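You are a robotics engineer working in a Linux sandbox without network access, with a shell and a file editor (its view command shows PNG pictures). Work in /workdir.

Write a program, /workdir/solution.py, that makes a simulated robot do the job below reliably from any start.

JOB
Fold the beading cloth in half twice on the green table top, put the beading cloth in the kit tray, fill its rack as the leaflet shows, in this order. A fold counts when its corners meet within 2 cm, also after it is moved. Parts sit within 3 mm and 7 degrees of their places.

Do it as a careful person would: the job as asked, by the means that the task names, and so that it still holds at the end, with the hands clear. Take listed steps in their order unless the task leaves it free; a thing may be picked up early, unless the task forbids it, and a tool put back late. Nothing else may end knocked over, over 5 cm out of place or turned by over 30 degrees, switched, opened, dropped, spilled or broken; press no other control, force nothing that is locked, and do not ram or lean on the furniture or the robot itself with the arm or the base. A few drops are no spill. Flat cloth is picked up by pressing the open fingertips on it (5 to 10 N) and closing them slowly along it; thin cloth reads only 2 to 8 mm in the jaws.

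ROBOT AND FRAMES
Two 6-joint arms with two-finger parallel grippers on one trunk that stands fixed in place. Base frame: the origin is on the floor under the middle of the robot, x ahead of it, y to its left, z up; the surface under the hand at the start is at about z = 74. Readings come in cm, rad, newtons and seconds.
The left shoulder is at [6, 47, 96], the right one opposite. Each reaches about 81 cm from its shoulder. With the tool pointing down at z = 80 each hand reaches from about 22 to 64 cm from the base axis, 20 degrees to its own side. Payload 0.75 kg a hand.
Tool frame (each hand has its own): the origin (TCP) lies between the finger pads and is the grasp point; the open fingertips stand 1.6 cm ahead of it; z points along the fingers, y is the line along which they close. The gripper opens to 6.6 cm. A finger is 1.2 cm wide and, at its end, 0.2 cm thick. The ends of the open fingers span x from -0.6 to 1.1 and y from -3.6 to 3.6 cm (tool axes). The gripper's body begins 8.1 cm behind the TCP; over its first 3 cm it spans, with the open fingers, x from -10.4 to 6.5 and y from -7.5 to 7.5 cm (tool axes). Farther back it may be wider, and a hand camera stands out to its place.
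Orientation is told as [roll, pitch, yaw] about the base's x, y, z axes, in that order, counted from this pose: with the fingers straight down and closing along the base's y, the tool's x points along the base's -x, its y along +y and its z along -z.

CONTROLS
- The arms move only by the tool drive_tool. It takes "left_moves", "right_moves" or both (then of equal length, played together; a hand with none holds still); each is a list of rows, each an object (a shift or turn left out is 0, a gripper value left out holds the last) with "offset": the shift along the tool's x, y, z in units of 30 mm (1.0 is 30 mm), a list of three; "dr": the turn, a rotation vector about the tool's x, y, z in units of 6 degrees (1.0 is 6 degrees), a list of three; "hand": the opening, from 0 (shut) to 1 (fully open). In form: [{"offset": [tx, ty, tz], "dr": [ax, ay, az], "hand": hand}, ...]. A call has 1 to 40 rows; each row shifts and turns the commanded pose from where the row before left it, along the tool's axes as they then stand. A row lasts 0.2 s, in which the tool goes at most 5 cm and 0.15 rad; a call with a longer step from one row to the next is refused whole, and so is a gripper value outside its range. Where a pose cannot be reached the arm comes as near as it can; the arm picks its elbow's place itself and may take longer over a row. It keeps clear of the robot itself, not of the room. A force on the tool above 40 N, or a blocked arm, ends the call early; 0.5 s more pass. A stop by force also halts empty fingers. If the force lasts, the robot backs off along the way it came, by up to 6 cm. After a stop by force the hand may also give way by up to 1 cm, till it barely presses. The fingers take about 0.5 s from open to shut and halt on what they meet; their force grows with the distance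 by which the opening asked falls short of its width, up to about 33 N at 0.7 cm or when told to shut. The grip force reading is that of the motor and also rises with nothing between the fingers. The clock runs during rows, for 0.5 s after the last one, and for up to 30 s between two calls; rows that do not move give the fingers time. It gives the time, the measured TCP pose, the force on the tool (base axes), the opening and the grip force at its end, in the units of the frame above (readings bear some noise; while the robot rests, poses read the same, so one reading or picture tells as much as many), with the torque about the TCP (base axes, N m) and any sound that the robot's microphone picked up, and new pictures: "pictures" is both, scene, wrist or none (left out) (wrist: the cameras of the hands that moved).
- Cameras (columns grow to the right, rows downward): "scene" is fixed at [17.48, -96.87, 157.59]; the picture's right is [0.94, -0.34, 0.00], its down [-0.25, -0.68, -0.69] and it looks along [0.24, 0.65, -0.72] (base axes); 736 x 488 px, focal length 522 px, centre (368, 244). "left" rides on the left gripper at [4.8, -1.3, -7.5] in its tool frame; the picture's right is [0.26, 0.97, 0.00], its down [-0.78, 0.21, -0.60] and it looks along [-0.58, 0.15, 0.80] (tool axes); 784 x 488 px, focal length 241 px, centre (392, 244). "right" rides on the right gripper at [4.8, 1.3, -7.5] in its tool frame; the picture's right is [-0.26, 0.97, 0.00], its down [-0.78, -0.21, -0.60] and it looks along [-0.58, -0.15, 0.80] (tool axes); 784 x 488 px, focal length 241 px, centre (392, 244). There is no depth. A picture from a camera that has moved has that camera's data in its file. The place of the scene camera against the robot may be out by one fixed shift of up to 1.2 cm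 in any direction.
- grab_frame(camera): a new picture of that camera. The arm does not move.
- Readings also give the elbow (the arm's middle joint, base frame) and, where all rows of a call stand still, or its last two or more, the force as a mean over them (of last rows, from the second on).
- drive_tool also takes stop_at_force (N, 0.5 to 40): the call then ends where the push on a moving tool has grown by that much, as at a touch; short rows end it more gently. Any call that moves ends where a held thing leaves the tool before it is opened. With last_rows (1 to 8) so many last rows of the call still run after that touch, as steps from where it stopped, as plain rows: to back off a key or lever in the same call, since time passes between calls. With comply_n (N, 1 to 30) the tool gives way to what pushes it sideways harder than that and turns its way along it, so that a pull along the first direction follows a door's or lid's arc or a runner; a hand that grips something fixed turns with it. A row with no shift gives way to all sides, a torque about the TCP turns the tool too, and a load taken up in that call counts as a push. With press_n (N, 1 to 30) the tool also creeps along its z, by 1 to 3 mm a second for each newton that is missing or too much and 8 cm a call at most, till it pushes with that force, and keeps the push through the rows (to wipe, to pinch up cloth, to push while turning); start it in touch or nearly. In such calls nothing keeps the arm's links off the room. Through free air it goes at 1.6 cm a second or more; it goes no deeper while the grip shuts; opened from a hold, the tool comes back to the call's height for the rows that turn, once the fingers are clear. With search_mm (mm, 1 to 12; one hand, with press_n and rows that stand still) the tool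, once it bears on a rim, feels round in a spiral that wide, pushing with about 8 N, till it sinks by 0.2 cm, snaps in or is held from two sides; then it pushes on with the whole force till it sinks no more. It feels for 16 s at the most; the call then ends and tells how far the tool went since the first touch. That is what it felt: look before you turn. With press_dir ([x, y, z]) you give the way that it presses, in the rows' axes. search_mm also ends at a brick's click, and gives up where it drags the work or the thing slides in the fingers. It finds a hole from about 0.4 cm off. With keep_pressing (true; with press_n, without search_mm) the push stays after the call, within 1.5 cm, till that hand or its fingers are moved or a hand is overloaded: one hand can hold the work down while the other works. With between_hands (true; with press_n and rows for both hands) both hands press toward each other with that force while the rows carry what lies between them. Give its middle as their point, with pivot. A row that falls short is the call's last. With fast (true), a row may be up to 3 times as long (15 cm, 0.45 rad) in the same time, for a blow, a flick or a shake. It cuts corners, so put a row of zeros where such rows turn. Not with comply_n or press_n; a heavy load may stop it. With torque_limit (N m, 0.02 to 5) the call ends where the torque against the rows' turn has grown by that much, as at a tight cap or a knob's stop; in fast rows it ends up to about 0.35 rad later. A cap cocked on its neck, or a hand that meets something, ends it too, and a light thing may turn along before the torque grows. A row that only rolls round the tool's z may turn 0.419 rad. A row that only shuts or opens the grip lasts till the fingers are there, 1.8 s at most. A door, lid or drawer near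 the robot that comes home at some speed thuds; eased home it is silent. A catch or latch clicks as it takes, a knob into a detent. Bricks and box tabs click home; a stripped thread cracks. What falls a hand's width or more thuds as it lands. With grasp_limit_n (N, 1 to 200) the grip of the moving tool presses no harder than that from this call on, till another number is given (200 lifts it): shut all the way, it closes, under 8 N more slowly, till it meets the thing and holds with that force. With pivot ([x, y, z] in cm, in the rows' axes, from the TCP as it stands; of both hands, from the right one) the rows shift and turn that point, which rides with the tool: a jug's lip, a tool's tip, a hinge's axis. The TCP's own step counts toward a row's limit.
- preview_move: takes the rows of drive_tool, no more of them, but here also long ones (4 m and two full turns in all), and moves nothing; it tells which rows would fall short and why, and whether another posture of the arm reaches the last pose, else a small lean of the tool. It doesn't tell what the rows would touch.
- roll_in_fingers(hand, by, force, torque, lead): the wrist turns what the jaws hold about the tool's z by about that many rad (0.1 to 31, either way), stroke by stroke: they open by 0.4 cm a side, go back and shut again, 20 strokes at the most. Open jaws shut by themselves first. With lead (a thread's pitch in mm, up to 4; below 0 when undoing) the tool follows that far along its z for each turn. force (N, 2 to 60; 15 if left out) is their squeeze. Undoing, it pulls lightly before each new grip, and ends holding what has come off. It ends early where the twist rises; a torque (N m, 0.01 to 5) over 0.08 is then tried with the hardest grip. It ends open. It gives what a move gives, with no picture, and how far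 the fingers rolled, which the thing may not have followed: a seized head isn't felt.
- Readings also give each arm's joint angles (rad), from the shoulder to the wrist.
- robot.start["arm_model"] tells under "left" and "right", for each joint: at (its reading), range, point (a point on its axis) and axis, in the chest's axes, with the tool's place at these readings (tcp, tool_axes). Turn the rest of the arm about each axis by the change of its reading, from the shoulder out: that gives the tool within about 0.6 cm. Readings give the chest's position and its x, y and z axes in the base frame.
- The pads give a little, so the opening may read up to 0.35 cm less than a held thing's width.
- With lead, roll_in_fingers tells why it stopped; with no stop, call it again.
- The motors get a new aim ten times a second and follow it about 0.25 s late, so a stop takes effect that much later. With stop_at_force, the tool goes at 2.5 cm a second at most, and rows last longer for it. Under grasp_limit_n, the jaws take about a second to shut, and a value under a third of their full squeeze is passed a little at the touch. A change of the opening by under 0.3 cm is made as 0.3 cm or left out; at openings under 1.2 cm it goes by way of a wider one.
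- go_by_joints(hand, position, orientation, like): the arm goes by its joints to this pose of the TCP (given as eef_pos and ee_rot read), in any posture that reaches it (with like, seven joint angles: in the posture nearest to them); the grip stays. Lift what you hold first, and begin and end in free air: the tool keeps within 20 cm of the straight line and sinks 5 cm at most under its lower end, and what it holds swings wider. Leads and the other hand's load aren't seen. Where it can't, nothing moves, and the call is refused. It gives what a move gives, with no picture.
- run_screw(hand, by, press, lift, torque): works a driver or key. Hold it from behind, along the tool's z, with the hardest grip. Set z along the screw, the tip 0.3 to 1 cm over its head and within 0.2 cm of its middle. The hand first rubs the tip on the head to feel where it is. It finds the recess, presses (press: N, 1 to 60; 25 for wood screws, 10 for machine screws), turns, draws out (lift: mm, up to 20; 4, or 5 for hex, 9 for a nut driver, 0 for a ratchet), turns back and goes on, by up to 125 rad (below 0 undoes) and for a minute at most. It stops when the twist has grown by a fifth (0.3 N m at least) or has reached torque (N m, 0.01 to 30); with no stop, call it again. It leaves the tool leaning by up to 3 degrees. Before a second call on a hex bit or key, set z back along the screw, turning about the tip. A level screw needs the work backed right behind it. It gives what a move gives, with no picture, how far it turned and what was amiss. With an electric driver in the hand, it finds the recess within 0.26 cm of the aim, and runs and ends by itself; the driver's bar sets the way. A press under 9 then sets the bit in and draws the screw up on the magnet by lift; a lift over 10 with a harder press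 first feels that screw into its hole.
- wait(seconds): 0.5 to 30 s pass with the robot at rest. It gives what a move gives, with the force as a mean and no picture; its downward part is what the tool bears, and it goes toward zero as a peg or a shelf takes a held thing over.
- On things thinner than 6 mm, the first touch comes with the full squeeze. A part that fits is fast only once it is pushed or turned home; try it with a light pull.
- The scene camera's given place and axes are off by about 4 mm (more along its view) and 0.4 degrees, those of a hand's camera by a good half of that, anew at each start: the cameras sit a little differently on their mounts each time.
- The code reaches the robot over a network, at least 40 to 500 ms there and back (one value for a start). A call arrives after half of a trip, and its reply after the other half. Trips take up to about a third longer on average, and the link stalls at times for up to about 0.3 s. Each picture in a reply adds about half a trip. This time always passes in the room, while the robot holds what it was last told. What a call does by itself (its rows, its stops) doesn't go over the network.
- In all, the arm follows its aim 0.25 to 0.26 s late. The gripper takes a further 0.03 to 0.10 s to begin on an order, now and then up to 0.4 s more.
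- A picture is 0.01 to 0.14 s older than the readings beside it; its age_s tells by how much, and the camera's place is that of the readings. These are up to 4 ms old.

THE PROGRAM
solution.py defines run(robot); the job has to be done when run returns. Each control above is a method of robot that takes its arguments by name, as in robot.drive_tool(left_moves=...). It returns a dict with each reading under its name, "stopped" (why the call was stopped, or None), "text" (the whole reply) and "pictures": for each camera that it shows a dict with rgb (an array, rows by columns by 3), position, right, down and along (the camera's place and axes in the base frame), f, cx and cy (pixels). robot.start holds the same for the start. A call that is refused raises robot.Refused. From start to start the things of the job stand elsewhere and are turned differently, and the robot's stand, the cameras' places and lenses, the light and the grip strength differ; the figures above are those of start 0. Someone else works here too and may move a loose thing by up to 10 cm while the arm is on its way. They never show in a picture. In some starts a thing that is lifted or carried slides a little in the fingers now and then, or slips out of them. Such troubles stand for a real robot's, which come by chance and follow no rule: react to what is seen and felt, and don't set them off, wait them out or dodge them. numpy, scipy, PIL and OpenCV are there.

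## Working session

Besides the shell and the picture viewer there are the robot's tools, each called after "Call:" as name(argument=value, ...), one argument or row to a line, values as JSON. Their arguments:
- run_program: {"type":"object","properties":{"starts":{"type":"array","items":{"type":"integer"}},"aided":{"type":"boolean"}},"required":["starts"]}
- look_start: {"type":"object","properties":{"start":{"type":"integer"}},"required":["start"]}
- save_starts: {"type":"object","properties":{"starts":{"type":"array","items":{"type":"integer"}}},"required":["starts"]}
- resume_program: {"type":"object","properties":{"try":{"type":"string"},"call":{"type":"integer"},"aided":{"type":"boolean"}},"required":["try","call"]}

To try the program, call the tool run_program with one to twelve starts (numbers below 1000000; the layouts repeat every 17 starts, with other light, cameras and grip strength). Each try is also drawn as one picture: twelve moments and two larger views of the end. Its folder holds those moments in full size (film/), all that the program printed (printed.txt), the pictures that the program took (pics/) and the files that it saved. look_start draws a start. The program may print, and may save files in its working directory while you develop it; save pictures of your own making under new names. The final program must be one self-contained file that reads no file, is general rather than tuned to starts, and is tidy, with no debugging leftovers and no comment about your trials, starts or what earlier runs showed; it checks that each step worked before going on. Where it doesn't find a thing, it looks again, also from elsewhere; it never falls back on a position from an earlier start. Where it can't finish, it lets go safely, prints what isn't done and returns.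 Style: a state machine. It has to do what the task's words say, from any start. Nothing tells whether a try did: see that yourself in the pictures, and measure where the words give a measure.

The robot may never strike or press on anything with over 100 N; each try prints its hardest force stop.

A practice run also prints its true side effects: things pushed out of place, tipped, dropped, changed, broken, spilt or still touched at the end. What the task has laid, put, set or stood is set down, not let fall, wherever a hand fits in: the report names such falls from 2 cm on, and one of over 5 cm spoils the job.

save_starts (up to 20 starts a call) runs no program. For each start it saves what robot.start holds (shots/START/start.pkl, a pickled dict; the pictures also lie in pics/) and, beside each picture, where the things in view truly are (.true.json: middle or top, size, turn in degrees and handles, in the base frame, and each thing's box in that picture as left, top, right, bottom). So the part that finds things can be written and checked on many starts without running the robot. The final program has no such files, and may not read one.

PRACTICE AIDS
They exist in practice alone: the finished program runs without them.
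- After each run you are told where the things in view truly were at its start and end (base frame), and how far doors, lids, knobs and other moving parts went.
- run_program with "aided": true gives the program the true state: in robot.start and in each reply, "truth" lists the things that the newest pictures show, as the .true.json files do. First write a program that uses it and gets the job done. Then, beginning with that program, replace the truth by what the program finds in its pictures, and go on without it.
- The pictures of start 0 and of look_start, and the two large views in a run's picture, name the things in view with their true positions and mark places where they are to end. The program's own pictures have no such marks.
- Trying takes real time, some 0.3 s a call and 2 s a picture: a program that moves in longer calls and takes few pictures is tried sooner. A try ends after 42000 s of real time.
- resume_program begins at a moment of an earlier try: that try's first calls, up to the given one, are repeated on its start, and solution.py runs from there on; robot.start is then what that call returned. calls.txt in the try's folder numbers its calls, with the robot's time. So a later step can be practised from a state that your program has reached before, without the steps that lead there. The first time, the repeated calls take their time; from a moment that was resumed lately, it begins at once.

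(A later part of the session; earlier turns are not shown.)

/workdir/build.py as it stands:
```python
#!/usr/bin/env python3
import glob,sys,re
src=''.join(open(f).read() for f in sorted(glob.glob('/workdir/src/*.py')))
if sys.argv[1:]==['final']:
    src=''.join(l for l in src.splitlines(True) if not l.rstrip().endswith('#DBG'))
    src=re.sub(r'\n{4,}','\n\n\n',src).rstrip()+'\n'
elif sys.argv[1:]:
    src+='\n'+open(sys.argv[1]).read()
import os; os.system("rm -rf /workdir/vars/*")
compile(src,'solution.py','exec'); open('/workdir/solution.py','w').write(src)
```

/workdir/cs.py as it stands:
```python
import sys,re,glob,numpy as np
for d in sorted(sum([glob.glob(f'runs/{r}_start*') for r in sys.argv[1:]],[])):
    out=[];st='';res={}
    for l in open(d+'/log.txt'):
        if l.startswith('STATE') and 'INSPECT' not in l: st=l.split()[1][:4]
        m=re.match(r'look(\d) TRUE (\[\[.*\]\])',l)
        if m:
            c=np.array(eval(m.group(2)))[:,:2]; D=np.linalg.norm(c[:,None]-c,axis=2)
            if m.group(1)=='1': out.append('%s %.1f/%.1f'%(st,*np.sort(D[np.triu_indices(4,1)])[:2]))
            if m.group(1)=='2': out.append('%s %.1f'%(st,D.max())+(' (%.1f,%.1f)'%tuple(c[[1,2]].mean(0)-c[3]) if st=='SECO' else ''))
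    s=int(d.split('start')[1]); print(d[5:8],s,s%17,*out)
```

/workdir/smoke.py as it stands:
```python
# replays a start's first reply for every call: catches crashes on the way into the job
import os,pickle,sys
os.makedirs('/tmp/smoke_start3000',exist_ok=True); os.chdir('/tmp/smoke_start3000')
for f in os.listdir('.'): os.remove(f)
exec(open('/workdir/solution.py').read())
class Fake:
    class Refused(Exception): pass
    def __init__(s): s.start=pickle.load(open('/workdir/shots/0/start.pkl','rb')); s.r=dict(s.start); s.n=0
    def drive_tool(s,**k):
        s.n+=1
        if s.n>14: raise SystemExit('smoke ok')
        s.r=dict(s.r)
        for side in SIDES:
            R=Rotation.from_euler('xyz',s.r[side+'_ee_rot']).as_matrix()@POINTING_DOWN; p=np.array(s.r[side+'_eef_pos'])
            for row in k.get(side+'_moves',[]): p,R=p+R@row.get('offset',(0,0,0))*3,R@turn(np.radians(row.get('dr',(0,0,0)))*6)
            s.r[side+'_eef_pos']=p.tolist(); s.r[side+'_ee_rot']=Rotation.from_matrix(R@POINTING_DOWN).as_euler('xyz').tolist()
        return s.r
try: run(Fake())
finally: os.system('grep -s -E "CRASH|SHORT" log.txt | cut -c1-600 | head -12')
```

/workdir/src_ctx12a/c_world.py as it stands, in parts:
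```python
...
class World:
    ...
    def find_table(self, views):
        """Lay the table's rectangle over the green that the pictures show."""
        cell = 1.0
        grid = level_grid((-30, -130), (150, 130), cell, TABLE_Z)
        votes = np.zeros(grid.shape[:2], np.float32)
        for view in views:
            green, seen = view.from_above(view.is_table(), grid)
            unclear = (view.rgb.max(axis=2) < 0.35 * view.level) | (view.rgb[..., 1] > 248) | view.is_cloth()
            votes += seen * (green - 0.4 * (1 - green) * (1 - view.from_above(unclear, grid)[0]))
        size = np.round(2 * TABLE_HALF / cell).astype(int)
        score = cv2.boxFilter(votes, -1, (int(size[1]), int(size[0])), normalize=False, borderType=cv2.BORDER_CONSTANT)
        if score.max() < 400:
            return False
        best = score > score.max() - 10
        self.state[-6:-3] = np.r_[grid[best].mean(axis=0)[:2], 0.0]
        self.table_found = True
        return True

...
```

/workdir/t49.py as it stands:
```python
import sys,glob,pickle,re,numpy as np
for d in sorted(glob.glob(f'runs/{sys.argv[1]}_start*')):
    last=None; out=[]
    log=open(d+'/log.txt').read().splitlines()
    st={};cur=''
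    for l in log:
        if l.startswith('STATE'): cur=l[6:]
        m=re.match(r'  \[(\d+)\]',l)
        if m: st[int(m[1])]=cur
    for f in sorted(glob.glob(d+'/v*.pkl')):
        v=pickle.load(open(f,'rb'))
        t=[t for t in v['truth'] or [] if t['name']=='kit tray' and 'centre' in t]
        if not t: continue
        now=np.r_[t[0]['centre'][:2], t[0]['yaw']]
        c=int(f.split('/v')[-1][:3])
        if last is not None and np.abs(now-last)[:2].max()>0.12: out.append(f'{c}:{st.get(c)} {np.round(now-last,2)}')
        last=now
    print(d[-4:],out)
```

```bash
cd /workdir; sed -i 's/green - 0.4 \* (1 - green)/green - 0.15 * (1 - green)/' src/c_world.py; grep -n "0.15 \* (1 - green)" src/c_world.py; grep -h -E "^own|EVEN" runs/04[23]_start*/log.txt | head -0; for r in runs/04[23]_start*; do s=${r##*start}; echo "$r L$((s%17)) own=$(grep -c '^own' $r/log.txt) $(grep -E '^EVEN' $r/log.txt | tr '\n' ';') unsure=$(grep '^own' $r/log.txt | grep -c False)"; done
```

```text
207:            votes += seen * (green - 0.15 * (1 - green) * (1 - view.from_above(unclear, grid)[0]))
runs/042_start3022 L13 own=2 EVEN left 28.0 0.2;EVEN right 28.5 -0.3; unsure=0
runs/042_start3023 L14 own=2 EVEN left 28.3 0.3;EVEN right 28.4 -0.2;EVENT the left arm fell short;EVENT the left arm fell short;EVENT the left arm fell short;EVENT the left arm fell short;EVENT the left arm fell short; unsure=0
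runs/042_start3024 L15 own=2 EVEN left 28.6 0.2;EVEN right 28.4 -0.4; unsure=0
runs/042_start6001 L0 own=2 EVEN left 28.6 0.6;EVEN right 28.6 -0.4; unsure=0
runs/042_start6002 L1 own=2 EVEN left 28.0 0.2;EVEN right 28.8 -0.2; unsure=0
runs/042_start6003 L2 own=2 EVEN left 28.2 0.4;EVEN right 28.5 -0.3; unsure=0
runs/042_start6004 L3 own=2 EVEN left 28.4 0.4;EVEN right 28.4 -0.2; unsure=0
runs/042_start6005 L4 own=2 EVEN left 28.3 0.3;EVEN right 28.5 -0.3; unsure=0
runs/042_start6006 L5 own=2 EVEN left 28.3 0.5;EVEN right 29.1 -0.3; unsure=0
runs/042_start6008 L7 own=2 EVEN left 28.2 0.4;EVEN right 28.5 -0.1; unsure=0
runs/042_start6012 L11 own=2 EVEN left 28.5 0.5;EVEN right 28.6 -0.2; unsure=0
runs/042_start6029 L11 own=2 EVEN left 28.2 0.6;EVEN right 28.5 -0.1; unsure=0
runs/043_start3025 L16 own=2 EVEN left 28.2 0.6;EVEN right 28.5 -0.1; unsure=0
runs/043_start3026 L0 own=2 EVEN left 28.3 0.3;EVEN right 29.0 -0.4; unsure=0
runs/043_start3027 L1 own=2 EVEN left 28.2 0.4;EVEN right 28.4 -0.2; unsure=0
runs/043_start3028 L2 own=2 EVEN left 28.5 0.5;EVEN right 28.6 -0.2; unsure=0
runs/043_start3029 L3 own=2 EVEN left 28.4 0.2;EVEN right 28.9 -0.5; unsure=0
runs/043_start3031 L5 own=2 EVEN left 28.3 0.3;EVEN right 29.2 -0.2; unsure=0
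runs/043_start6007 L6 own=2 EVEN left 28.2 0.4;EVEN right 28.7 -0.3; unsure=0
runs/043_start6009 L8 own=2 EVEN left 28.5 0.3;EVEN right 28.4 0.0; unsure=0
runs/043_start6010 L9 own=2 EVEN left 28.4 0.8;EVEN right 29.6 -0.4; unsure=0
runs/043_start6011 L10 own=24 EVEN left 28.1 0.7;EVEN right 24.9 0.3;EVENT the left arm fell short; unsure=10
runs/043_start6013 L12 own=2 EVEN left 28.6 0.4;EVEN right 28.1 -0.3; unsure=0
runs/043_start6014 L13 own=2 EVEN left 28.1 0.5;EVEN right 28.5 -0.1; unsure=0
```

```bash
cd /workdir; grep -h PREVIEW runs/043_start*/log.txt | cut -c1-110 | sed -E 's/[0-9.]+/N/g' | sort | uniq -c | sort -rn | head; for r in runs/043_start*; do echo $r $(grep -c "PREVIEW" $r/log.txt) $(grep "PREVIEW" $r/log.txt | grep -c "fall short") $(grep -c "PREVIEW refused" $r/log.txt); done
```

```text
    257 PREVIEW every row is in reach
      2 PREVIEW right hand would fall short: row N, N (row N: the arm would meet the robot's body; short by N cm 
      1 PREVIEW right hand would fall short: row N (row N: the arm would meet the robot's body; short by N cm and N
      1 PREVIEW left hand would fall short: row N, N, N (row N: the arm is stretched; short by N cm and N rad; a
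runs/043_start3025 25 0 0
runs/043_start3026 6 1 0
runs/043_start3027 26 0 0
runs/043_start3028 26 0 0
runs/043_start3029 31 2 0
runs/043_start3031 36 1 0
runs/043_start6007 21 0 0
runs/043_start6009 22 0 0
runs/043_start6010 23 0 0
runs/043_start6011 0 0 0
runs/043_start6013 22 0 0
runs/043_start6014 23 0 0
```

```bash
cd /workdir; rm -f runs/03*/v*.pkl runs/04[012]*/v*.pkl; ./build.py && python3 lint.py; OMP_NUM_THREADS=1 python3 smoke.py; du -sh .; for s in 6011 7014 7031 7048 7015 2015 7006 7054 7030 7009 7038 7004; do echo -n "$s:$((s%17)) "; done
```

```text
unused ['info', 'pairs', 'why']
long [1975]
Stopping: the step 'find tray' keeps failing.
Not done: fold the cloth twice with its corners together, put the cloth in the tray, put the red tube in the rack, put the green tube in the rack, put the blue tube in the rack, put the needle case in the rack, put the purple bobbin in the rack, put the black bobbin in the rack, put the wax in the rack.
5.2G	.
6011:10 7014:10 7031:10 7048:10 7015:11 2015:9 7006:2 7054:16 7030:9 7009:5 7038:0 7004:0 
```

Call:
run_program(
  starts=[6011,7014,7031,7048,7015,2015,7006,7054,7030,7009,7038,7004],
  aided=true,
)

```text
start 6011: the program ran to its end; ended at 497 s after 238 calls; force stops 0; side effects: none; picture: runs/047_start6011/film.png
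truly, at the start (base frame, cm): beading cloth middle [51.6, 9.9, 74.1], its own corners [[33.6, 25.4, 74.1], [36.2, -6.9, 74.1], [68.5, -4.9, 74.1], [65.9, 27.3, 74.1]], 100% lying open; green table top top [59.5, 8.0, 74.0], turned -90.0 degrees; kit tray top [55.0, -25.5, 74.5], turned -90.0 degrees; sample tube middle [44.2, 35.5, 77.2], turned 123.0 degrees; sample tube middle [41.8, 28.5, 77.2], turned 164.0 degrees; sample tube middle [56.7, 31.7, 77.2], turned -134.0 degrees; needle case middle [33.1, 35.3, 77.2], turned -56.0 degrees; thread bobbin middle [35.2, 27.9, 75.1], turned 140.0 degrees; thread bobbin middle [59.7, 55.6, 75.1], turned 47.0 degrees; beeswax cake middle [36.7, 45.4, 75.7], turned -88.0 degrees; kit tray middle [51.0, -25.5, 77.5], turned -90.0 degrees
truly, at the end (base frame, cm): beading cloth middle [53.7, -26.5, 75.0], its own corners [[46.7, -18.0, 74.7], [46.3, -17.8, 74.9], [46.1, -18.4, 75.1], [47.0, -19.0, 74.6]], 28% lying open; green table top top [59.5, 8.0, 74.0], turned -90.0 degrees; kit tray top [55.0, -25.5, 74.5], turned -90.0 degrees; sample tube middle [38.6, -15.5, 77.8], turned 111.0 degrees; sample tube middle [38.5, -19.4, 77.8], turned 161.0 degrees; sample tube middle [38.4, -23.3, 77.8], turned -149.0 degrees; needle case middle [38.5, -27.0, 77.8], turned -58.0 degrees; thread bobbin middle [38.6, -30.7, 77.5], turned 139.0 degrees; thread bobbin middle [38.5, -30.8, 79.7], turned 3.0 degrees; beeswax cake middle [38.5, -35.0, 76.3], turned -125.0 degrees; kit tray middle [51.0, -25.5, 77.5], turned -90.0 degrees
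The job is done.

start 7014: the program ran to its end; ended at 610 s after 253 calls; force stops 0; side effects: none; picture: runs/047_start7014/film.png
truly, at the start (base frame, cm): beading cloth middle [51.6, 9.9, 74.1], its own corners [[33.6, 25.4, 74.1], [36.2, -6.9, 74.1], [68.5, -4.9, 74.1], [65.9, 27.3, 74.1]], 100% lying open; green table top top [59.5, 8.0, 74.0], turned -90.0 degrees; kit tray top [55.0, -25.5, 74.5], turned -90.0 degrees; sample tube middle [44.2, 35.5, 77.2], turned 123.0 degrees; sample tube middle [41.8, 28.5, 77.2], turned 164.0 degrees; sample tube middle [56.7, 31.7, 77.2], turned -134.0 degrees; needle case middle [33.1, 35.3, 77.2], turned -56.0 degrees; thread bobbin middle [35.2, 27.9, 75.1], turned 140.0 degrees; thread bobbin middle [59.7, 55.6, 75.1], turned 47.0 degrees; beeswax cake middle [36.7, 45.4, 75.7], turned -88.0 degrees; kit tray middle [51.0, -25.5, 77.5], turned -90.0 degrees
truly, at the end (base frame, cm): beading cloth middle [53.6, -26.4, 75.0], its own corners [[45.7, -18.5, 74.8], [45.3, -19.1, 74.9], [45.3, -19.5, 75.2], [46.1, -19.1, 74.6]], 27% lying open; green table top top [59.5, 8.0, 74.0], turned -90.0 degrees; kit tray top [55.0, -25.5, 74.5], turned -90.0 degrees; sample tube middle [38.5, -15.4, 77.8], turned 112.0 degrees; sample tube middle [38.5, -19.4, 77.8], turned 160.0 degrees; sample tube middle [38.5, -23.3, 77.8], turned -149.0 degrees; needle case middle [38.5, -27.0, 77.8], turned -56.0 degrees; thread bobbin middle [38.6, -30.7, 77.5], turned 145.0 degrees; thread bobbin middle [38.5, -30.7, 79.7], turned 12.0 degrees; beeswax cake middle [38.5, -35.0, 76.3], turned -112.0 degrees; kit tray middle [51.0, -25.5, 77.5], turned -90.0 degrees
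The job is done.

start 7031: the program ran to its end; ended at 625 s after 261 calls; force stops 0; side effects: none; picture: runs/047_start7031/film.png
truly, at the start (base frame, cm): beading cloth middle [51.6, 9.9, 74.1], its own corners [[33.6, 25.4, 74.1], [36.2, -6.9, 74.1], [68.5, -4.9, 74.1], [65.9, 27.3, 74.1]], 100% lying open; green table top top [59.5, 8.0, 74.0], turned -90.0 degrees; kit tray top [55.0, -25.5, 74.5], turned -90.0 degrees; sample tube middle [44.2, 35.5, 77.2], turned 123.0 degrees; sample tube middle [41.8, 28.5, 77.2], turned 164.0 degrees; sample tube middle [56.7, 31.7, 77.2], turned -134.0 degrees; needle case middle [33.1, 35.3, 77.2], turned -56.0 degrees; thread bobbin middle [35.2, 27.9, 75.1], turned 140.0 degrees; thread bobbin middle [59.7, 55.6, 75.1], turned 47.0 degrees; beeswax cake middle [36.7, 45.4, 75.7], turned -88.0 degrees; kit tray middle [51.0, -25.5, 77.5], turned -90.0 degrees
truly, at the end (base frame, cm): beading cloth middle [53.3, -26.3, 75.0], its own corners [[45.1, -18.6, 74.8], [45.1, -18.8, 74.9], [45.0, -19.3, 75.1], [45.7, -19.3, 74.6]], 26% lying open; green table top top [59.5, 8.0, 74.0], turned -90.0 degrees; kit tray top [55.0, -25.5, 74.5], turned -90.0 degrees; sample tube middle [38.6, -15.5, 77.8], turned 117.0 degrees; sample tube middle [38.6, -19.4, 77.8], turned 162.0 degrees; sample tube middle [38.5, -23.3, 77.8], turned -150.0 degrees; needle case middle [38.5, -27.0, 77.8], turned -54.0 degrees; thread bobbin middle [38.6, -30.6, 77.5], turned 156.0 degrees; thread bobbin middle [38.5, -30.7, 79.7], turned 3.0 degrees; beeswax cake middle [38.4, -35.1, 76.3], turned -117.0 degrees; kit tray middle [51.0, -25.5, 77.5], turned -90.0 degrees
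The job is done.

start 7048: the program ran to its end; ended at 545 s after 247 calls; force stops 0; side effects: none; picture: runs/047_start7048/film.png
truly, at the start (base frame, cm): beading cloth middle [51.6, 9.9, 74.1], its own corners [[33.6, 25.4, 74.1], [36.2, -6.9, 74.1], [68.5, -4.9, 74.1], [65.9, 27.3, 74.1]], 100% lying open; green table top top [59.5, 8.0, 74.0], turned -90.0 degrees; kit tray top [55.0, -25.5, 74.5], turned -90.0 degrees; sample tube middle [44.2, 35.5, 77.2], turned 123.0 degrees; sample tube middle [41.8, 28.5, 77.2], turned 164.0 degrees; sample tube middle [56.7, 31.7, 77.2], turned -134.0 degrees; needle case middle [33.1, 35.3, 77.2], turned -56.0 degrees; thread bobbin middle [35.2, 27.9, 75.1], turned 140.0 degrees; thread bobbin middle [59.7, 55.6, 75.1], turned 47.0 degrees; beeswax cake middle [36.7, 45.4, 75.7], turned -88.0 degrees; kit tray middle [51.0, -25.5, 77.5], turned -90.0 degrees
truly, at the end (base frame, cm): beading cloth middle [53.6, -26.2, 75.0], its own corners [[46.1, -18.1, 74.8], [45.9, -18.1, 74.9], [45.8, -18.6, 75.2], [46.4, -19.0, 74.6]], 27% lying open; green table top top [59.5, 8.0, 74.0], turned -90.0 degrees; kit tray top [55.0, -25.5, 74.5], turned -90.0 degrees; sample tube middle [38.5, -15.6, 77.8], turned 109.0 degrees; sample tube middle [38.5, -19.4, 77.8], turned 163.0 degrees; sample tube middle [38.6, -23.3, 77.8], turned -137.0 degrees; needle case middle [38.4, -27.0, 77.8], turned -56.0 degrees; thread bobbin middle [38.5, -30.8, 77.5], turned 141.0 degrees; thread bobbin middle [38.6, -30.7, 79.7], turned 2.0 degrees; beeswax cake middle [38.5, -35.0, 76.3], turned -117.0 degrees; kit tray middle [51.0, -25.5, 77.5], turned -90.0 degrees
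The job is done.

start 7015: the program ran to its end; ended at 586 s after 281 calls; force stops 0; side effects: none; picture: runs/047_start7015/film.png
truly, at the start (base frame, cm): beading cloth middle [49.6, 0.0, 74.1], its own corners [[32.2, 16.0, 74.1], [33.8, -16.3, 74.1], [66.1, -15.3, 74.1], [64.5, 16.9, 74.1]], 100% lying open; green table top top [59.5, -2.0, 74.0], turned -90.0 degrees; kit tray top [55.0, -35.5, 74.5], turned -90.0 degrees; sample tube middle [58.2, 32.4, 77.2], turned -90.0 degrees; sample tube middle [47.4, 26.0, 77.2], turned 60.0 degrees; sample tube middle [41.1, 42.5, 77.2], turned -151.0 degrees; needle case middle [42.4, 28.0, 77.2], turned -74.0 degrees; thread bobbin middle [36.5, 36.3, 75.1], turned 29.0 degrees; thread bobbin middle [63.4, 44.1, 75.1], turned 97.0 degrees; beeswax cake middle [38.1, 26.0, 75.7], turned -96.0 degrees; kit tray middle [51.0, -35.5, 77.5], turned -90.0 degrees
truly, at the end (base frame, cm): beading cloth middle [53.3, -35.4, 75.0], its own corners [[44.9, -27.8, 74.8], [45.3, -28.0, 74.9], [45.3, -28.5, 75.1], [45.5, -28.4, 74.6]], 26% lying open; green table top top [59.5, -2.0, 74.0], turned -90.0 degrees; kit tray top [54.9, -35.6, 74.5], turned -90.0 degrees; sample tube middle [38.4, -25.6, 77.8], turned -104.0 degrees; sample tube middle [38.4, -29.4, 77.8], turned 59.0 degrees; sample tube middle [38.3, -33.4, 77.8], turned 180.0 degrees; needle case middle [38.4, -36.9, 77.8], turned -70.0 degrees; thread bobbin middle [38.3, -40.7, 77.5], turned 13.0 degrees; thread bobbin middle [38.3, -40.8, 79.7], turned 126.0 degrees; beeswax cake middle [38.4, -45.1, 76.3], turned -95.0 degrees; kit tray middle [50.9, -35.6, 77.5], turned -90.0 degrees
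The job is done.

start 2015: the program ran to its end; ended at 534 s after 256 calls; force stops 0; side effects: none; picture: runs/047_start2015/film.png
truly, at the start (base frame, cm): beading cloth middle [45.6, -4.1, 74.1], its own corners [[28.5, 12.1, 74.1], [29.6, -20.2, 74.1], [61.9, -19.6, 74.1], [60.8, 12.6, 74.1]], 100% lying open; green table top top [54.5, -2.0, 74.0], turned -90.0 degrees; kit tray top [50.0, -35.5, 74.5], turned -90.0 degrees; sample tube middle [45.8, 21.4, 77.2], turned 45.0 degrees; sample tube middle [60.5, 28.2, 77.2], turned -156.0 degrees; sample tube middle [44.8, 40.4, 77.2], turned -116.0 degrees; needle case middle [44.6, 35.2, 77.2], turned -120.0 degrees; thread bobbin middle [51.8, 51.7, 75.1], turned 119.0 degrees; thread bobbin middle [43.1, 28.7, 75.1], turned -154.0 degrees; beeswax cake middle [31.9, 41.1, 75.7], turned 45.0 degrees
truly, at the end (base frame, cm): beading cloth middle [48.8, -35.2, 75.0], its own corners [[40.4, -27.6, 74.7], [40.5, -28.0, 75.0], [40.6, -28.7, 75.3], [41.0, -27.9, 74.6]], 27% lying open; green table top top [54.5, -2.0, 74.0], turned -90.0 degrees; kit tray top [50.0, -35.5, 74.5], turned -90.0 degrees; sample tube middle [33.6, -25.5, 77.8], turned 45.0 degrees; sample tube middle [33.5, -29.4, 77.8], turned -176.0 degrees; sample tube middle [33.6, -33.3, 77.8], turned -96.0 degrees; needle case middle [33.5, -37.1, 77.8], turned -133.0 degrees; thread bobbin middle [33.6, -40.8, 77.5], turned 92.0 degrees; thread bobbin middle [33.6, -40.8, 79.7], turned -153.0 degrees; beeswax cake middle [33.5, -45.1, 76.3], turned 26.0 degrees; kit tray middle [46.0, -35.5, 77.5], turned -90.0 degrees; leaflet middle [74.2, -33.6, 87.3], turned -88.0 degrees
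The job is done.

start 7006: the program ran to its end; ended at 497 s after 232 calls; force stops 0; side effects: none; picture: runs/047_start7006/film.png
truly, at the start (base frame, cm): beading cloth middle [38.9, 1.9, 74.1], its own corners [[21.8, 18.2, 74.1], [22.9, -14.2, 74.1], [55.2, -13.7, 74.1], [54.1, 18.6, 74.1]], 100% lying open; green table top top [49.5, 3.0, 74.0], turned -90.0 degrees; kit tray top [45.0, -30.5, 74.5], turned -90.0 degrees; sample tube middle [32.9, 26.0, 77.2], turned 72.0 degrees; sample tube middle [52.4, 30.8, 77.2], turned -77.0 degrees; sample tube middle [32.3, 40.4, 77.2], turned -54.0 degrees; needle case middle [37.2, 35.8, 77.2], turned -64.0 degrees; thread bobbin middle [37.5, 29.0, 75.1], turned 85.0 degrees; thread bobbin middle [44.9, 41.6, 75.1], turned 65.0 degrees; beeswax cake middle [36.6, 55.4, 75.7], turned 62.0 degrees; kit tray middle [41.0, -30.5, 77.5], turned -90.0 degrees
truly, at the end (base frame, cm): beading cloth middle [43.3, -30.5, 75.0], its own corners [[34.5, -23.1, 74.7], [35.1, -23.4, 74.9], [35.4, -24.0, 75.1], [35.2, -23.5, 74.6]], 27% lying open; green table top top [49.5, 3.0, 74.0], turned -90.0 degrees; kit tray top [45.0, -30.5, 74.5], turned -90.0 degrees; sample tube middle [28.5, -20.5, 77.8], turned 87.0 degrees; sample tube middle [28.6, -24.4, 77.8], turned -92.0 degrees; sample tube middle [28.6, -28.3, 77.8], turned -68.0 degrees; needle case middle [28.5, -32.0, 77.8], turned -80.0 degrees; thread bobbin middle [28.5, -35.7, 77.5], turned 86.0 degrees; thread bobbin middle [28.5, -35.7, 79.7], turned 35.0 degrees; beeswax cake middle [28.6, -40.0, 76.3], turned 17.0 degrees; kit tray middle [41.0, -30.5, 77.5], turned -90.0 degrees; leaflet middle [69.4, -31.2, 87.3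], turned -91.0 degrees
The job is done.

start 7054: the program ran to its end; ended at 540 s after 230 calls; force stops 0; side effects: none; picture: runs/047_start7054/film.png
truly, at the start (base frame, cm): beading cloth middle [40.2, 5.6, 74.1], its own corners [[23.6, 22.4, 74.1], [23.6, -9.9, 74.1], [55.9, -10.5, 74.1], [55.9, 21.8, 74.1]], 100% lying open; green table top top [49.5, 3.0, 74.0], turned -90.0 degrees; kit tray top [45.0, -30.5, 74.5], turned -90.0 degrees; sample tube middle [30.8, 23.7, 77.2], turned -73.0 degrees; sample tube middle [32.5, 41.9, 77.2], turned 15.0 degrees; sample tube middle [29.0, 32.2, 77.2], turned 11.0 degrees; needle case middle [26.1, 36.3, 77.2], turned -105.0 degrees; thread bobbin middle [46.3, 28.8, 75.1], turned 165.0 degrees; thread bobbin middle [49.0, 47.4, 75.1], turned 49.0 degrees; beeswax cake middle [37.5, 50.8, 75.7], turned -109.0 degrees; kit tray middle [41.0, -30.5, 77.5], turned -90.0 degrees
truly, at the end (base frame, cm): beading cloth middle [43.7, -30.2, 75.0], its own corners [[35.4, -22.4, 74.7], [35.7, -22.8, 74.9], [35.8, -23.6, 75.1], [36.0, -22.7, 74.6]], 27% lying open; green table top top [49.5, 3.0, 74.0], turned -90.0 degrees; kit tray top [45.1, -30.6, 74.5], turned -90.0 degrees; sample tube middle [28.7, -20.7, 77.8], turned -57.0 degrees; sample tube middle [28.6, -24.5, 77.8], turned -7.0 degrees; sample tube middle [28.6, -28.4, 77.8], turned 11.0 degrees; needle case middle [28.7, -32.2, 77.8], turned -104.0 degrees; thread bobbin middle [28.7, -35.9, 77.5], turned 164.0 degrees; thread bobbin middle [28.6, -35.8, 79.7], turned 24.0 degrees; beeswax cake middle [28.7, -40.1, 76.3], turned -155.0 degrees; kit tray middle [41.1, -30.6, 77.5], turned -90.0 degrees; leaflet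 middle [69.9, -32.0, 87.3], turned -90.0 degrees
The job is done.

start 7030: the program ran to its end; ended at 528 s after 235 calls; force stops 0; side effects: none; picture: runs/047_start7030/film.png
truly, at the start (base frame, cm): beading cloth middle [45.6, -4.1, 74.1], its own corners [[28.5, 12.1, 74.1], [29.6, -20.2, 74.1], [61.9, -19.6, 74.1], [60.8, 12.6, 74.1]], 100% lying open; green table top top [54.5, -2.0, 74.0], turned -90.0 degrees; kit tray top [50.0, -35.5, 74.5], turned -90.0 degrees; sample tube middle [45.8, 21.4, 77.2], turned 45.0 degrees; sample tube middle [60.5, 28.2, 77.2], turned -156.0 degrees; sample tube middle [44.8, 40.4, 77.2], turned -116.0 degrees; needle case middle [44.6, 35.2, 77.2], turned -120.0 degrees; thread bobbin middle [51.8, 51.7, 75.1], turned 119.0 degrees; thread bobbin middle [43.1, 28.7, 75.1], turned -154.0 degrees; beeswax cake middle [31.9, 41.1, 75.7], turned 45.0 degrees; kit tray middle [46.0, -35.5, 77.5], turned -90.0 degrees
truly, at the end (base frame, cm): beading cloth middle [48.3, -35.1, 75.0], its own corners [[39.9, -27.3, 74.7], [40.4, -27.8, 74.9], [40.4, -28.5, 75.1], [40.4, -27.6, 74.6]], 27% lying open; green table top top [54.5, -2.0, 74.0], turned -90.0 degrees; kit tray top [49.6, -35.9, 74.5], turned -91.0 degrees; sample tube middle [33.3, -25.5, 77.8], turned 44.0 degrees; sample tube middle [33.3, -29.5, 77.8], turned -171.0 degrees; sample tube middle [33.2, -33.4, 77.8], turned -146.0 degrees; needle case middle [33.1, -37.1, 77.8], turned -136.0 degrees; thread bobbin middle [33.1, -40.8, 77.5], turned 89.0 degrees; thread bobbin middle [33.1, -40.8, 79.7], turned -154.0 degrees; beeswax cake middle [33.0, -45.1, 76.3], turned 29.0 degrees; kit tray middle [45.6, -35.8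, 77.5], turned -91.0 degrees; leaflet middle [74.2, -33.6, 87.3], turned -88.0 degrees
The job is done.

start 7009: the program ran to its end; ended at 525 s after 236 calls; force stops 0; side effects: none; picture: runs/047_start7009/film.png
truly, at the start (base frame, cm): beading cloth middle [44.7, -4.2, 74.1], its own corners [[28.2, 12.7, 74.1], [28.1, -19.7, 74.1], [60.4, -20.3, 74.1], [60.5, 11.9, 74.1]], 100% lying open; green table top top [54.5, -2.0, 74.0], turned -90.0 degrees; kit tray top [50.0, -35.5, 74.5], turned -90.0 degrees; sample tube middle [61.6, 25.1, 77.2], turned -39.0 degrees; sample tube middle [36.2, 20.5, 77.2], turned -32.0 degrees; sample tube middle [34.7, 45.3, 77.2], turned -157.0 degrees; needle case middle [44.9, 35.3, 77.2], turned -100.0 degrees; thread bobbin middle [27.2, 17.8, 75.1], turned -12.0 degrees; thread bobbin middle [55.8, 37.7, 75.1], turned -144.0 degrees; beeswax cake middle [32.0, 28.9, 75.7], turned 170.0 degrees
truly, at the end (base frame, cm): beading cloth middle [48.8, -35.8, 75.0], its own corners [[41.0, -27.7, 74.8], [41.2, -28.1, 74.9], [41.1, -28.4, 75.1], [41.4, -28.3, 74.6]], 26% lying open; green table top top [54.5, -2.0, 74.0], turned -90.0 degrees; kit tray top [50.0, -35.5, 74.5], turned -90.0 degrees; sample tube middle [33.5, -25.5, 77.8], turned -54.0 degrees; sample tube middle [33.5, -29.4, 77.8], turned -18.0 degrees; sample tube middle [33.5, -33.3, 77.8], turned 173.0 degrees; needle case middle [33.5, -36.9, 77.8], turned -116.0 degrees; thread bobbin middle [33.4, -40.6, 77.5], turned 19.0 degrees; thread bobbin middle [33.3, -40.7, 79.7], turned -159.0 degrees; beeswax cake middle [33.5, -44.9, 76.3], turned 169.0 degrees; kit tray middle [46.0, -35.5, 77.5], turned -90.0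 degrees; leaflet middle [74.2, -27.9, 87.3], turned -90.0 degrees
The job is done.

start 7038: the program ran to its end; ended at 598 s after 246 calls; force stops 0; side effects: none; picture: runs/047_start7038/film.png
truly, at the start (base frame, cm): beading cloth middle [44.0, -3.5, 74.1], its own corners [[25.8, 11.6, 74.1], [28.9, -20.6, 74.1], [61.1, -18.0, 74.1], [58.0, 14.2, 74.1]], 100% lying open; green table top top [54.5, -2.0, 74.0], turned -90.0 degrees; kit tray top [50.0, -35.5, 74.5], turned -90.0 degrees; sample tube middle [43.9, 29.5, 77.2], turned -24.0 degrees; sample tube middle [60.3, 28.6, 77.2], turned 61.0 degrees; sample tube middle [33.1, 22.4, 77.2], turned 148.0 degrees; needle case middle [43.4, 19.3, 77.2], turned -96.0 degrees; thread bobbin middle [27.0, 18.9, 75.1], turned 99.0 degrees; thread bobbin middle [48.9, 23.3, 75.1], turned 152.0 degrees; beeswax cake middle [55.8, 21.7, 75.7], turned -166.0 degrees; kit tray middle [46.0, -35.5, 77.5], turned -90.0 degrees
truly, at the end (base frame, cm): beading cloth middle [48.5, -34.9, 75.0], its own corners [[40.1, -27.1, 74.7], [40.5, -27.5, 74.9], [40.5, -28.2, 75.1], [40.7, -27.3, 74.6]], 27% lying open; green table top top [54.5, -2.0, 74.0], turned -90.0 degrees; kit tray top [50.0, -35.6, 74.5], turned -90.0 degrees; sample tube middle [33.4, -25.7, 77.8], turned -24.0 degrees; sample tube middle [33.6, -29.6, 77.8], turned 44.0 degrees; sample tube middle [33.5, -33.4, 77.8], turned 163.0 degrees; needle case middle [33.5, -37.2, 77.8], turned -97.0 degrees; thread bobbin middle [33.5, -40.9, 77.5], turned 129.0 degrees; thread bobbin middle [33.5, -40.9, 79.7], turned 153.0 degrees; beeswax cake middle [33.5, -45.2, 76.3], turned -166.0 degrees; kit tray middle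 [46.0, -35.6, 77.5], turned -90.0 degrees; leaflet middle [74.0, -37.3, 87.3], turned -91.0 degrees
The job is done.

start 7004: the program ran to its end; ended at 636 s after 256 calls; force stops 0; side effects: none; picture: runs/047_start7004/film.png
truly, at the start (base frame, cm): beading cloth middle [44.0, -3.5, 74.1], its own corners [[25.8, 11.6, 74.1], [28.9, -20.6, 74.1], [61.1, -18.0, 74.1], [58.0, 14.2, 74.1]], 100% lying open; green table top top [54.5, -2.0, 74.0], turned -90.0 degrees; kit tray top [50.0, -35.5, 74.5], turned -90.0 degrees; sample tube middle [43.9, 29.5, 77.2], turned -24.0 degrees; sample tube middle [60.3, 28.6, 77.2], turned 61.0 degrees; sample tube middle [33.1, 22.4, 77.2], turned 148.0 degrees; needle case middle [43.4, 19.3, 77.2], turned -96.0 degrees; thread bobbin middle [27.0, 18.9, 75.1], turned 99.0 degrees; thread bobbin middle [48.9, 23.3, 75.1], turned 152.0 degrees; beeswax cake middle [55.8, 21.7, 75.7], turned -166.0 degrees; kit tray middle [46.0, -35.5, 77.5], turned -90.0 degrees
truly, at the end (base frame, cm): beading cloth middle [47.5, -37.2, 75.0], its own corners [[39.7, -29.1, 74.8], [39.7, -29.4, 74.9], [39.6, -30.0, 75.1], [40.2, -29.8, 74.6]], 26% lying open; green table top top [54.5, -2.0, 74.0], turned -90.0 degrees; kit tray top [48.9, -36.6, 74.5], turned -94.0 degrees; sample tube middle [33.2, -25.7, 77.8], turned -28.0 degrees; sample tube middle [32.9, -29.6, 77.8], turned 40.0 degrees; sample tube middle [32.6, -33.4, 77.8], turned 157.0 degrees; needle case middle [32.4, -37.1, 77.8], turned -96.0 degrees; thread bobbin middle [32.1, -40.8, 77.5], turned 125.0 degrees; thread bobbin middle [32.1, -40.8, 79.7], turned 151.0 degrees; beeswax cake middle [32.0, -45.1, 76.3], turned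 -169.0 degrees; kit tray middle [44.9, -36.3, 77.5], turned -94.0 degrees; leaflet middle [74.0, -37.3, 87.3], turned -91.0 degrees
The job is done.
```

```bash
cd /workdir; rm -rf src_ctx12a; cp -r src src_ctx12; python3 cs.py 047; python3 t49.py 047; for r in runs/047_start*; do s=${r##*start}; echo "$s L$((s%17)) own=$(grep -c '^own' $r/log.txt) $(grep -E '^EVEN' $r/log.txt | tr '\n' ';') unsure=$(grep '^own' $r/log.txt | grep -c False) $(grep ^STATE $r/log.txt | awk '{print $2}' | sort | uniq -c | awk '{printf "%s:%s ", $2,$1}' | sed 's/CALIBRATE:1 //;s/FIND_TRAY:1 //;s/FIRST_FOLD:1 //;s/SECOND_FOLD:1 //;s/STOW:1//')"; done
```

```text
047 2015 9 FIRS 0.9/1.0 SECO 1.0 (-0.2,0.6) MAKE 1.0 STOW 1.1
047 6011 10 FIRS 0.9/1.0 SECO 1.9 (-0.4,1.7) MAKE 2.0 STOW 1.4
047 7004 0 FIRS 1.1/1.2 SECO 1.2 (-0.4,0.9) MAKE 1.1 STOW 0.9
047 7006 2 FIRS 1.0/1.0 SECO 1.2 (0.3,0.7) MAKE 1.2 STOW 1.3
047 7009 5 FIRS 0.8/0.9 SECO 0.9 (-0.1,0.6) MAKE 0.9 STOW 0.8
047 7014 10 FIRS 0.9/1.0 SECO 1.1 (-0.5,0.7) MAKE 1.0 STOW 1.0
047 7015 11 FIRS 0.7/1.0 SECO 1.8 (0.4,1.5) MAKE 1.7 STOW 0.8
047 7030 9 FIRS 0.9/1.0 SECO 1.3 (0.4,0.2) MAKE 1.3 STOW 1.3
047 7031 10 FIRS 1.0/1.1 SECO 1.5 (-0.1,1.2) MAKE 1.5 STOW 0.9
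047 7038 0 FIRS 0.9/0.9 SECO 1.0 (0.1,0.3) MAKE 1.0 MAKE 0.9 STOW 1.2
047 7048 10 FIRS 0.9/0.9 SECO 1.6 (-0.4,1.3) MAKE 1.6 STOW 1.0
047 7054 16 FIRS 0.8/0.9 SECO 0.9 (0.0,0.5) MAKE 1.0 STOW 1.3
2015 []
6011 []
7004 ['233:SEAT wax [-1.1 -0.7 -4. ]']
7006 []
7009 []
7014 []
7015 []
7030 ['212:SEAT wax [-0.5 -0.3 -1. ]']
7031 []
7038 []
7048 []
7054 []
2015 L9 own=2 EVEN left 28.2 0.4;EVEN right 28.7 -0.1; unsure=0 CHECK_RACK:1 INSPECT_CLOTH:4 MAKE_ROOM:1 NEXT_PART:31 PICK:16 SEARCH:2 SEAT:7 SET_DOWN:7  
6011 L10 own=8 EVEN left 28.1 0.5;EVEN right 28.5 -0.3; unsure=4 CHECK_RACK:1 INSPECT_CLOTH:4 MAKE_ROOM:1 NEXT_PART:29 PICK:14 SEARCH:1 SEAT:7 SET_DOWN:7  
7004 L0 own=10 EVEN left 27.4 3.6;EVEN left 28.9 0.3;EVEN right 28.5 -0.1; unsure=4 CHECK_RACK:1 FIRST_FOLD:2 FLATTEN:1 INSPECT_CLOTH:6 MAKE_ROOM:1 NEXT_PART:29 PICK:14 SEARCH:1 SEAT:7 SET_DOWN:7  
7006 L2 own=2 EVEN left 28.2 0.2;EVEN right 28.6 -0.2; unsure=0 CHECK_RACK:1 INSPECT_CLOTH:4 MAKE_ROOM:1 NEXT_PART:30 PICK:15 SEARCH:1 SEAT:7 SET_DOWN:7  
7009 L5 own=2 EVEN left 28.2 0.4;EVEN right 28.9 -0.3; unsure=0 CHECK_RACK:1 INSPECT_CLOTH:4 MAKE_ROOM:1 NEXT_PART:30 PICK:15 SEARCH:1 SEAT:7 SET_DOWN:7  
7014 L10 own=8 EVEN left 28.4 0.4;EVEN right 28.4 -0.2;EVENT the right arm fell short; unsure=4 CHECK_RACK:1 INSPECT_CLOTH:4 MAKE_ROOM:1 NEXT_PART:31 PICK:15 RECOVER:1 SEARCH:3 SEAT:7 SET_DOWN:7  
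7015 L11 own=2 EVEN left 27.6 0.4;EVEN right 28.7 -0.1; unsure=0 CHECK_RACK:1 INSPECT_CLOTH:4 MAKE_ROOM:1 NEXT_PART:32 PICK:16 SEARCH:1 SEAT:8 SET_DOWN:7  
7030 L9 own=2 EVEN left 28.6 0.4;EVEN right 29.5 -0.3; unsure=0 CHECK_RACK:1 INSPECT_CLOTH:4 MAKE_ROOM:1 NEXT_PART:29 PICK:14 SEARCH:1 SEAT:7 SET_DOWN:7  
7031 L10 own=8 EVEN left 28.1 0.5;EVEN right 28.6 -0.2; unsure=4 CHECK_RACK:1 INSPECT_CLOTH:4 MAKE_ROOM:1 NEXT_PART:31 PICK:16 SEARCH:1 SEAT:7 SET_DOWN:7  
7038 L0 own=2 EVEN left 28.5 0.3;EVEN right 28.6 -0.2; unsure=0 CHECK_RACK:1 INSPECT_CLOTH:5 MAKE_ROOM:2 NEXT_PART:29 PICK:14 SEARCH:1 SEAT:7 SET_DOWN:7  
7048 L10 own=8 EVEN left 28.2 0.6;EVEN right 28.4 -0.6; unsure=4 CHECK_RACK:1 INSPECT_CLOTH:4 MAKE_ROOM:1 NEXT_PART:29 PICK:14 SEARCH:1 SEAT:7 SET_DOWN:7  
7054 L16 own=2 EVEN left 28.3 0.3;EVEN right 28.4 -0.2; unsure=0 CHECK_RACK:1 INSPECT_CLOTH:4 MAKE_ROOM:1 NEXT_PART:29 PICK:14 SEARCH:1 SEAT:7 SET_DOWN:7  
```

```bash
cd /workdir; grep -E "^(own|STATE|CLOTH|EVEN|table)" runs/047_start7004/log.txt | head -24 | cut -c1-170; echo; grep -E "^own" runs/047_start6011/log.txt runs/047_start7014/log.txt -h| cut -c1-170; echo; grep -B8 -A3 "SHORT" runs/047_start7014/log.txt | cut -c1-330
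```

```text
STATE CALIBRATE 
STATE FIND_TRAY 
table [53.6  -2.75 -0.02] tray [ 29.21 -35.56  -0.03]
STATE FIRST_FOLD 
own left [25.05 11.78 74.1 ] [57.42 13.35 74.1 ] [ True  True] [41.33 10.64 74.1 ]
own right [ 28.29 -20.18  74.1 ] [ 60.69 -17.9   74.1 ] [ True  True] [ 44.43 -18.13  74.1 ]
EVEN left 27.4 3.6
STATE INSPECT_CLOTH 
CLOTH 0 [31.55 33.54] 2.7 0.8 961 [41.84 -3.17 74.1 ] [43.16 -3.76 74.1 ] [1 1 1 1]
STATE FLATTEN 
STATE INSPECT_CLOTH 
CLOTH 0 [33.45 33.47] 0.6 1.1 984 [40.48 -2.94 74.1 ] [41.84 -3.17 74.1 ] [1 1 1 1]
STATE FIRST_FOLD 
own left [54.71 14.27 74.1 ] [23.   11.98 74.1 ] [ True False] [39.03 10.75 74.1 ]
own right [ 26.59 -19.97  74.1 ] [ 58.05 -17.52  74.1 ] [ True  True] [ 42.22 -17.55  74.1 ]
own left [22.93 11.9  74.1 ] [54.67 14.34 74.1 ] [False  True] [38.98 10.83 74.1 ]
own right [ 57.94 -17.57  74.1 ] [ 26.61 -20.02  74.1 ] [ True  True] [ 42.17 -17.49  74.1 ]
own left [23.02 11.97 74.1 ] [54.74 14.42 74.1 ] [False  True] [39.06 10.89 74.1 ]
own right [ 57.86 -17.56  74.1 ] [ 26.59 -20.    74.1 ] [ True  True] [ 42.13 -17.56  74.1 ]
own left [23.04 11.97 74.1 ] [54.78 14.4  74.1 ] [False  True] [39.08 11.   74.1 ]
own right [ 57.91 -17.52  74.1 ] [ 26.66 -19.98  74.1 ] [ True  True] [ 42.19 -17.56  74.1 ]
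EVEN left 28.9 0.3
EVEN right 28.5 -0.1
STATE INSPECT_CLOTH 

own left [65.31 26.99 74.1 ] [33.13 24.63 74.1 ] [ True  True] [49.35 24.01 74.1 ]
own right [68.4  -4.53 74.1 ] [36.1  -4.92 74.1 ] [ True False] [52.25 -4.68 74.1 ]
own left [33.24 24.51 74.1 ] [65.39 27.07 74.1 ] [ True  True] [49.46 23.94 74.1 ]
own right [68.37 -4.45 74.1 ] [36.25 -3.69 74.1 ] [ True False] [52.3  -4.66 74.1 ]
own left [33.25 24.34 74.1 ] [65.39 27.08 74.1 ] [ True  True] [49.48 23.87 74.1 ]
own right [68.49 -4.38 74.1 ] [36.33 -3.71 74.1 ] [ True False] [52.4  -4.53 74.1 ]
own left [33.26 24.22 74.1 ] [65.41 26.97 74.1 ] [ True  True] [49.49 23.77 74.1 ]
own right [68.54 -4.31 74.1 ] [36.24 -3.53 74.1 ] [ True False] [52.37 -4.5  74.1 ]
own left [65.42 26.96 74.1 ] [33.28 24.51 74.1 ] [ True  True] [49.48 23.96 74.1 ]
own right [68.44 -4.65 74.1 ] [36.08 -4.29 74.1 ] [ True False] [52.25 -4.8  74.1 ]
own left [33.22 24.28 74.1 ] [65.39 26.91 74.1 ] [ True  True] [49.45 23.81 74.1 ]
own right [68.38 -4.55 74.1 ] [36.02 -3.77 74.1 ] [ True False] [52.19 -4.74 74.1 ]
own left [33.21 24.23 74.1 ] [65.38 26.85 74.1 ] [ True  True] [49.44 23.73 74.1 ]
own right [68.27 -4.54 74.1 ] [35.97 -3.67 74.1 ] [ True False] [52.1  -4.79 74.1 ]
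own left [33.17 24.11 74.1 ] [65.33 26.74 74.1 ] [ True  True] [49.4  23.62 74.1 ]
own right [68.2 -4.5 74.1] [35.92 -3.88 74.1 ] [ True False] [52.05 -4.7  74.1 ]

PREVIEW right hand would fall short: row 10, 11, 12 (row 10: the arm would meet the robot's body; short by 1.3 cm and 0.0 rad; another posture of the arm reaches the last pose)
PREVIEW right hand would fall short: row 10, 11, 12 (row 10: the arm would meet the robot's body; short by 2.2 cm and 0.0 rad; another posture of the arm reaches the last pose)
PREVIEW every row is in reach
  [122] t328.8 w735 n17 r [ 34.45 -11.88  84.15] -0.17 F2.9 T-0.10 o3.63 g0.0 pictures 
     view right (40, 41, 44) 0 1.00 [-0.06  0.01 -0.07] [ 0.18 -0.09  0.13] [0.04 0.   0.  ]
     found
STATE NEXT_PART needle case
STATE SEARCH needle case
SHORT right [ -2.17 -13.03   8.48] [-14.18   3.7  129.71] [0.897, 0.25, 0.0, 1.899, -0.141, 0.852, -3.058] t: 332.3 left_eef_pos: [31.05, 28.99, 95.82] left_ee_rot: [0.021, -0.045, -0.07] left_wrist_force: [4.1, -3.9, -1.3] left_torque: [-0.02, -0.1, 0.03] left_opening: 6.32 left_gripper_force: 0.0 left_joint angles: [0.651, -0.
  [123] t332.3 w739 n28 l [30.6  29.51 95.93] 0.36 F-1.3 T0.02 o6.32 g0.0 r [ 33.15 -16.26  87.53] 4.58 F-2.7 T-0.06 o3.63 g0.0 pictures 
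EVENT the right arm fell short
STATE RECOVER needle case
```

```bash
cd /workdir; cat cs.py; for s in 7004 7030; do grep -A40 "STATE SEAT wax" runs/047_start$s/log.txt | grep -vE "settle|held|view" | head -22 | cut -c1-170; done
```

```text
import sys,re,glob,numpy as np
for d in sorted(sum([glob.glob(f'runs/{r}_start*') for r in sys.argv[1:]],[])):
    out=[];st='';res={}
    for l in open(d+'/log.txt'):
        if l.startswith('STATE') and 'INSPECT' not in l: st=l.split()[1][:4]
        m=re.match(r'look(\d) TRUE (\[\[.*\]\])',l)
        if m:
            c=np.array(eval(m.group(2)))[:,:2]; D=np.linalg.norm(c[:,None]-c,axis=2)
            if m.group(1)=='1': out.append('%s %.1f/%.1f'%(st,*np.sort(D[np.triu_indices(4,1)])[:2]))
            if m.group(1)=='2': out.append('%s %.1f'%(st,D.max())+(' (%.1f,%.1f)'%tuple(c[[1,2]].mean(0)-c[3]) if st=='SECO' else ''))
    s=int(d.split('start')[1]); print(d[5:8],s,s%17,*out)
STATE SEAT wax
  [225] t610.6 w1148 n20 r [ 35.69 -44.7   86.35] -0.73 F2.3 T-0.07 o3.27 g24.6 pictures 
  [226] t613.1 w1152 n6 r [ 33.33 -44.96  80.5 ] -0.07 F2.4 T-0.08 o3.27 g24.9 pictures 
OVER [0.15 0.23 2.69] [-0.15  0.11]
  [227] t615.3 w1155 n5 r [ 33.04 -45.08  80.56] 0.10 F3.2 T-0.10 o3.27 g25.0 pictures 
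OVER [-0.14  0.02  2.68] [ 0.05 -0.13]
  [228] t617.5 w1159 n5 r [ 33.17 -45.14  80.5 ] -0.10 F2.1 T-0.09 o3.27 g24.9 pictures 
OVER [ 0.   -0.05  2.58] [-0.06  0.17]
  [229] t621.7 w1166 n15 r [ 33.18 -45.21  78.39] -0.10 F4.1 T-0.13 o3.27 g25.1 press_n press_dir 
  [230] t623.6 w1170 n5 r [ 33.19 -45.25  78.03] -0.10 F14.7 T-0.39 o3.27 g24.9 press_n press_dir 
PRESSED wax [ 0.04 -0.17  0.14] tips -0.12
  [231] t625.3 w1175 n4 r [ 33.11 -45.24  78.04] 0.07 F-0.5 T0.04 o3.27 g24.8 press_n press_dir 
  [232] t626.7 w1181 n2 r [ 32.94 -45.19  78.03] 0.59 F-0.6 T-0.09 o6.27 g0.1 
  [233] t629.0 w1184 n7 r [ 32.26 -45.22  85.42] 1.86 F-5.1 T0.06 o6.27 g0.1 pictures 
SITS wax [ 0.04  0.03 -0.12] [ 2.14 -2.45] 0.62 12.3/13.0
STATE NEXT_PART wax
STATE CHECK_RACK 
  [234] t633.6 w1189 n17 r [ 31.95 -36.05  89.39] -1.03 F-4.6 T-0.10 o6.57 g0.0 pictures 
SITS red tube [-0.11  0.02  0.02] [0.95 0.18] 0.60 11.2/14.7
SITS green tube [-0.01  0.2   0.08] [-0.56 -1.83] 0.73 3.1/11.0
SITS blue tube [-0.1   0.09  0.03] [ 0.67 -0.34] 0.85 3.1/9.6
SITS needle case [ 0.07 -0.01  0.02] [-1.53  0.9 ] 0.69 4.3/5.0
STATE SEAT wax
  [206] t508.9 w955 n20 r [ 36.01 -44.37  86.51] -0.15 F3.2 T-0.09 o3.33 g32.7 pictures 
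  [207] t511.2 w959 n6 r [ 33.78 -44.73  80.62] -0.26 F2.6 T-0.09 o3.33 g32.5 pictures 
OVER [ 0.04 -0.01  2.57] [-0.08  0.23]
  [208] t515.1 w966 n15 r [ 33.78 -44.75  78.46] -0.07 F2.7 T-0.13 o3.33 g32.6 press_n press_dir 
  [209] t516.9 w970 n5 r [ 33.79 -44.8   78.1 ] -0.18 F13.1 T-0.41 o3.33 g32.9 press_n press_dir 
PRESSED wax [ 0.08 -0.11  0.06] tips -0.05
  [210] t518.4 w974 n4 r [ 33.77 -44.8   78.11] -0.18 F0.2 T0.07 o3.33 g32.6 press_n press_dir 
  [211] t519.7 w982 n2 r [ 33.76 -44.77  78.12] -0.07 F0.3 T0.04 o6.33 g0.1 
  [212] t521.4 w986 n5 r [ 32.94 -44.87  85.49] 1.08 F-4.4 T0.06 o6.33 g0.1 pictures 
SITS wax [ 0.07 -0.02 -0.17] [ 1.26 -2.71] 0.62 12.6/13.0
STATE NEXT_PART wax
STATE CHECK_RACK 
  [213] t525.8 w991 n17 r [ 33.16 -35.91  89.76] -0.40 F-1.1 T-0.08 o6.33 g0.0 pictures 
SITS red tube [-0.02  0.16 -0.03] [0.47 0.12] 0.55 10.9/14.9
SITS green tube [ 0.07  0.29 -0.03] [ 0.08 -1.96] 0.67 3.3/11.1
SITS blue tube [-0.02  0.1  -0.06] [ 0.75 -0.43] 0.71 3.5/9.2
SITS needle case [ 0.1  -0.05 -0.02] [-0.8  0.6] 0.62 4.6/4.9
SITS purple bobbin [ 0.04 -0.04  0.15] [-0.64  1.62] 0.62 0.7/8.2
SITS black bobbin [ 0.09 -0.08 -0.05] [ 0.73 -0.69] 0.63 5.8/8.5
SITS wax [0.   0.05 0.15] [0.11 0.11] 0.38 6.2/15.7
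  [214] t528.2 w995 n4 l [30.71 29.25 95.45] 0.27 F-3.0 T0.06 o6.59 g0.1 r [ 30.98 -29.16  95.49] -0.63 F-4.2 T-0.06 o6.59 g0.0 
```

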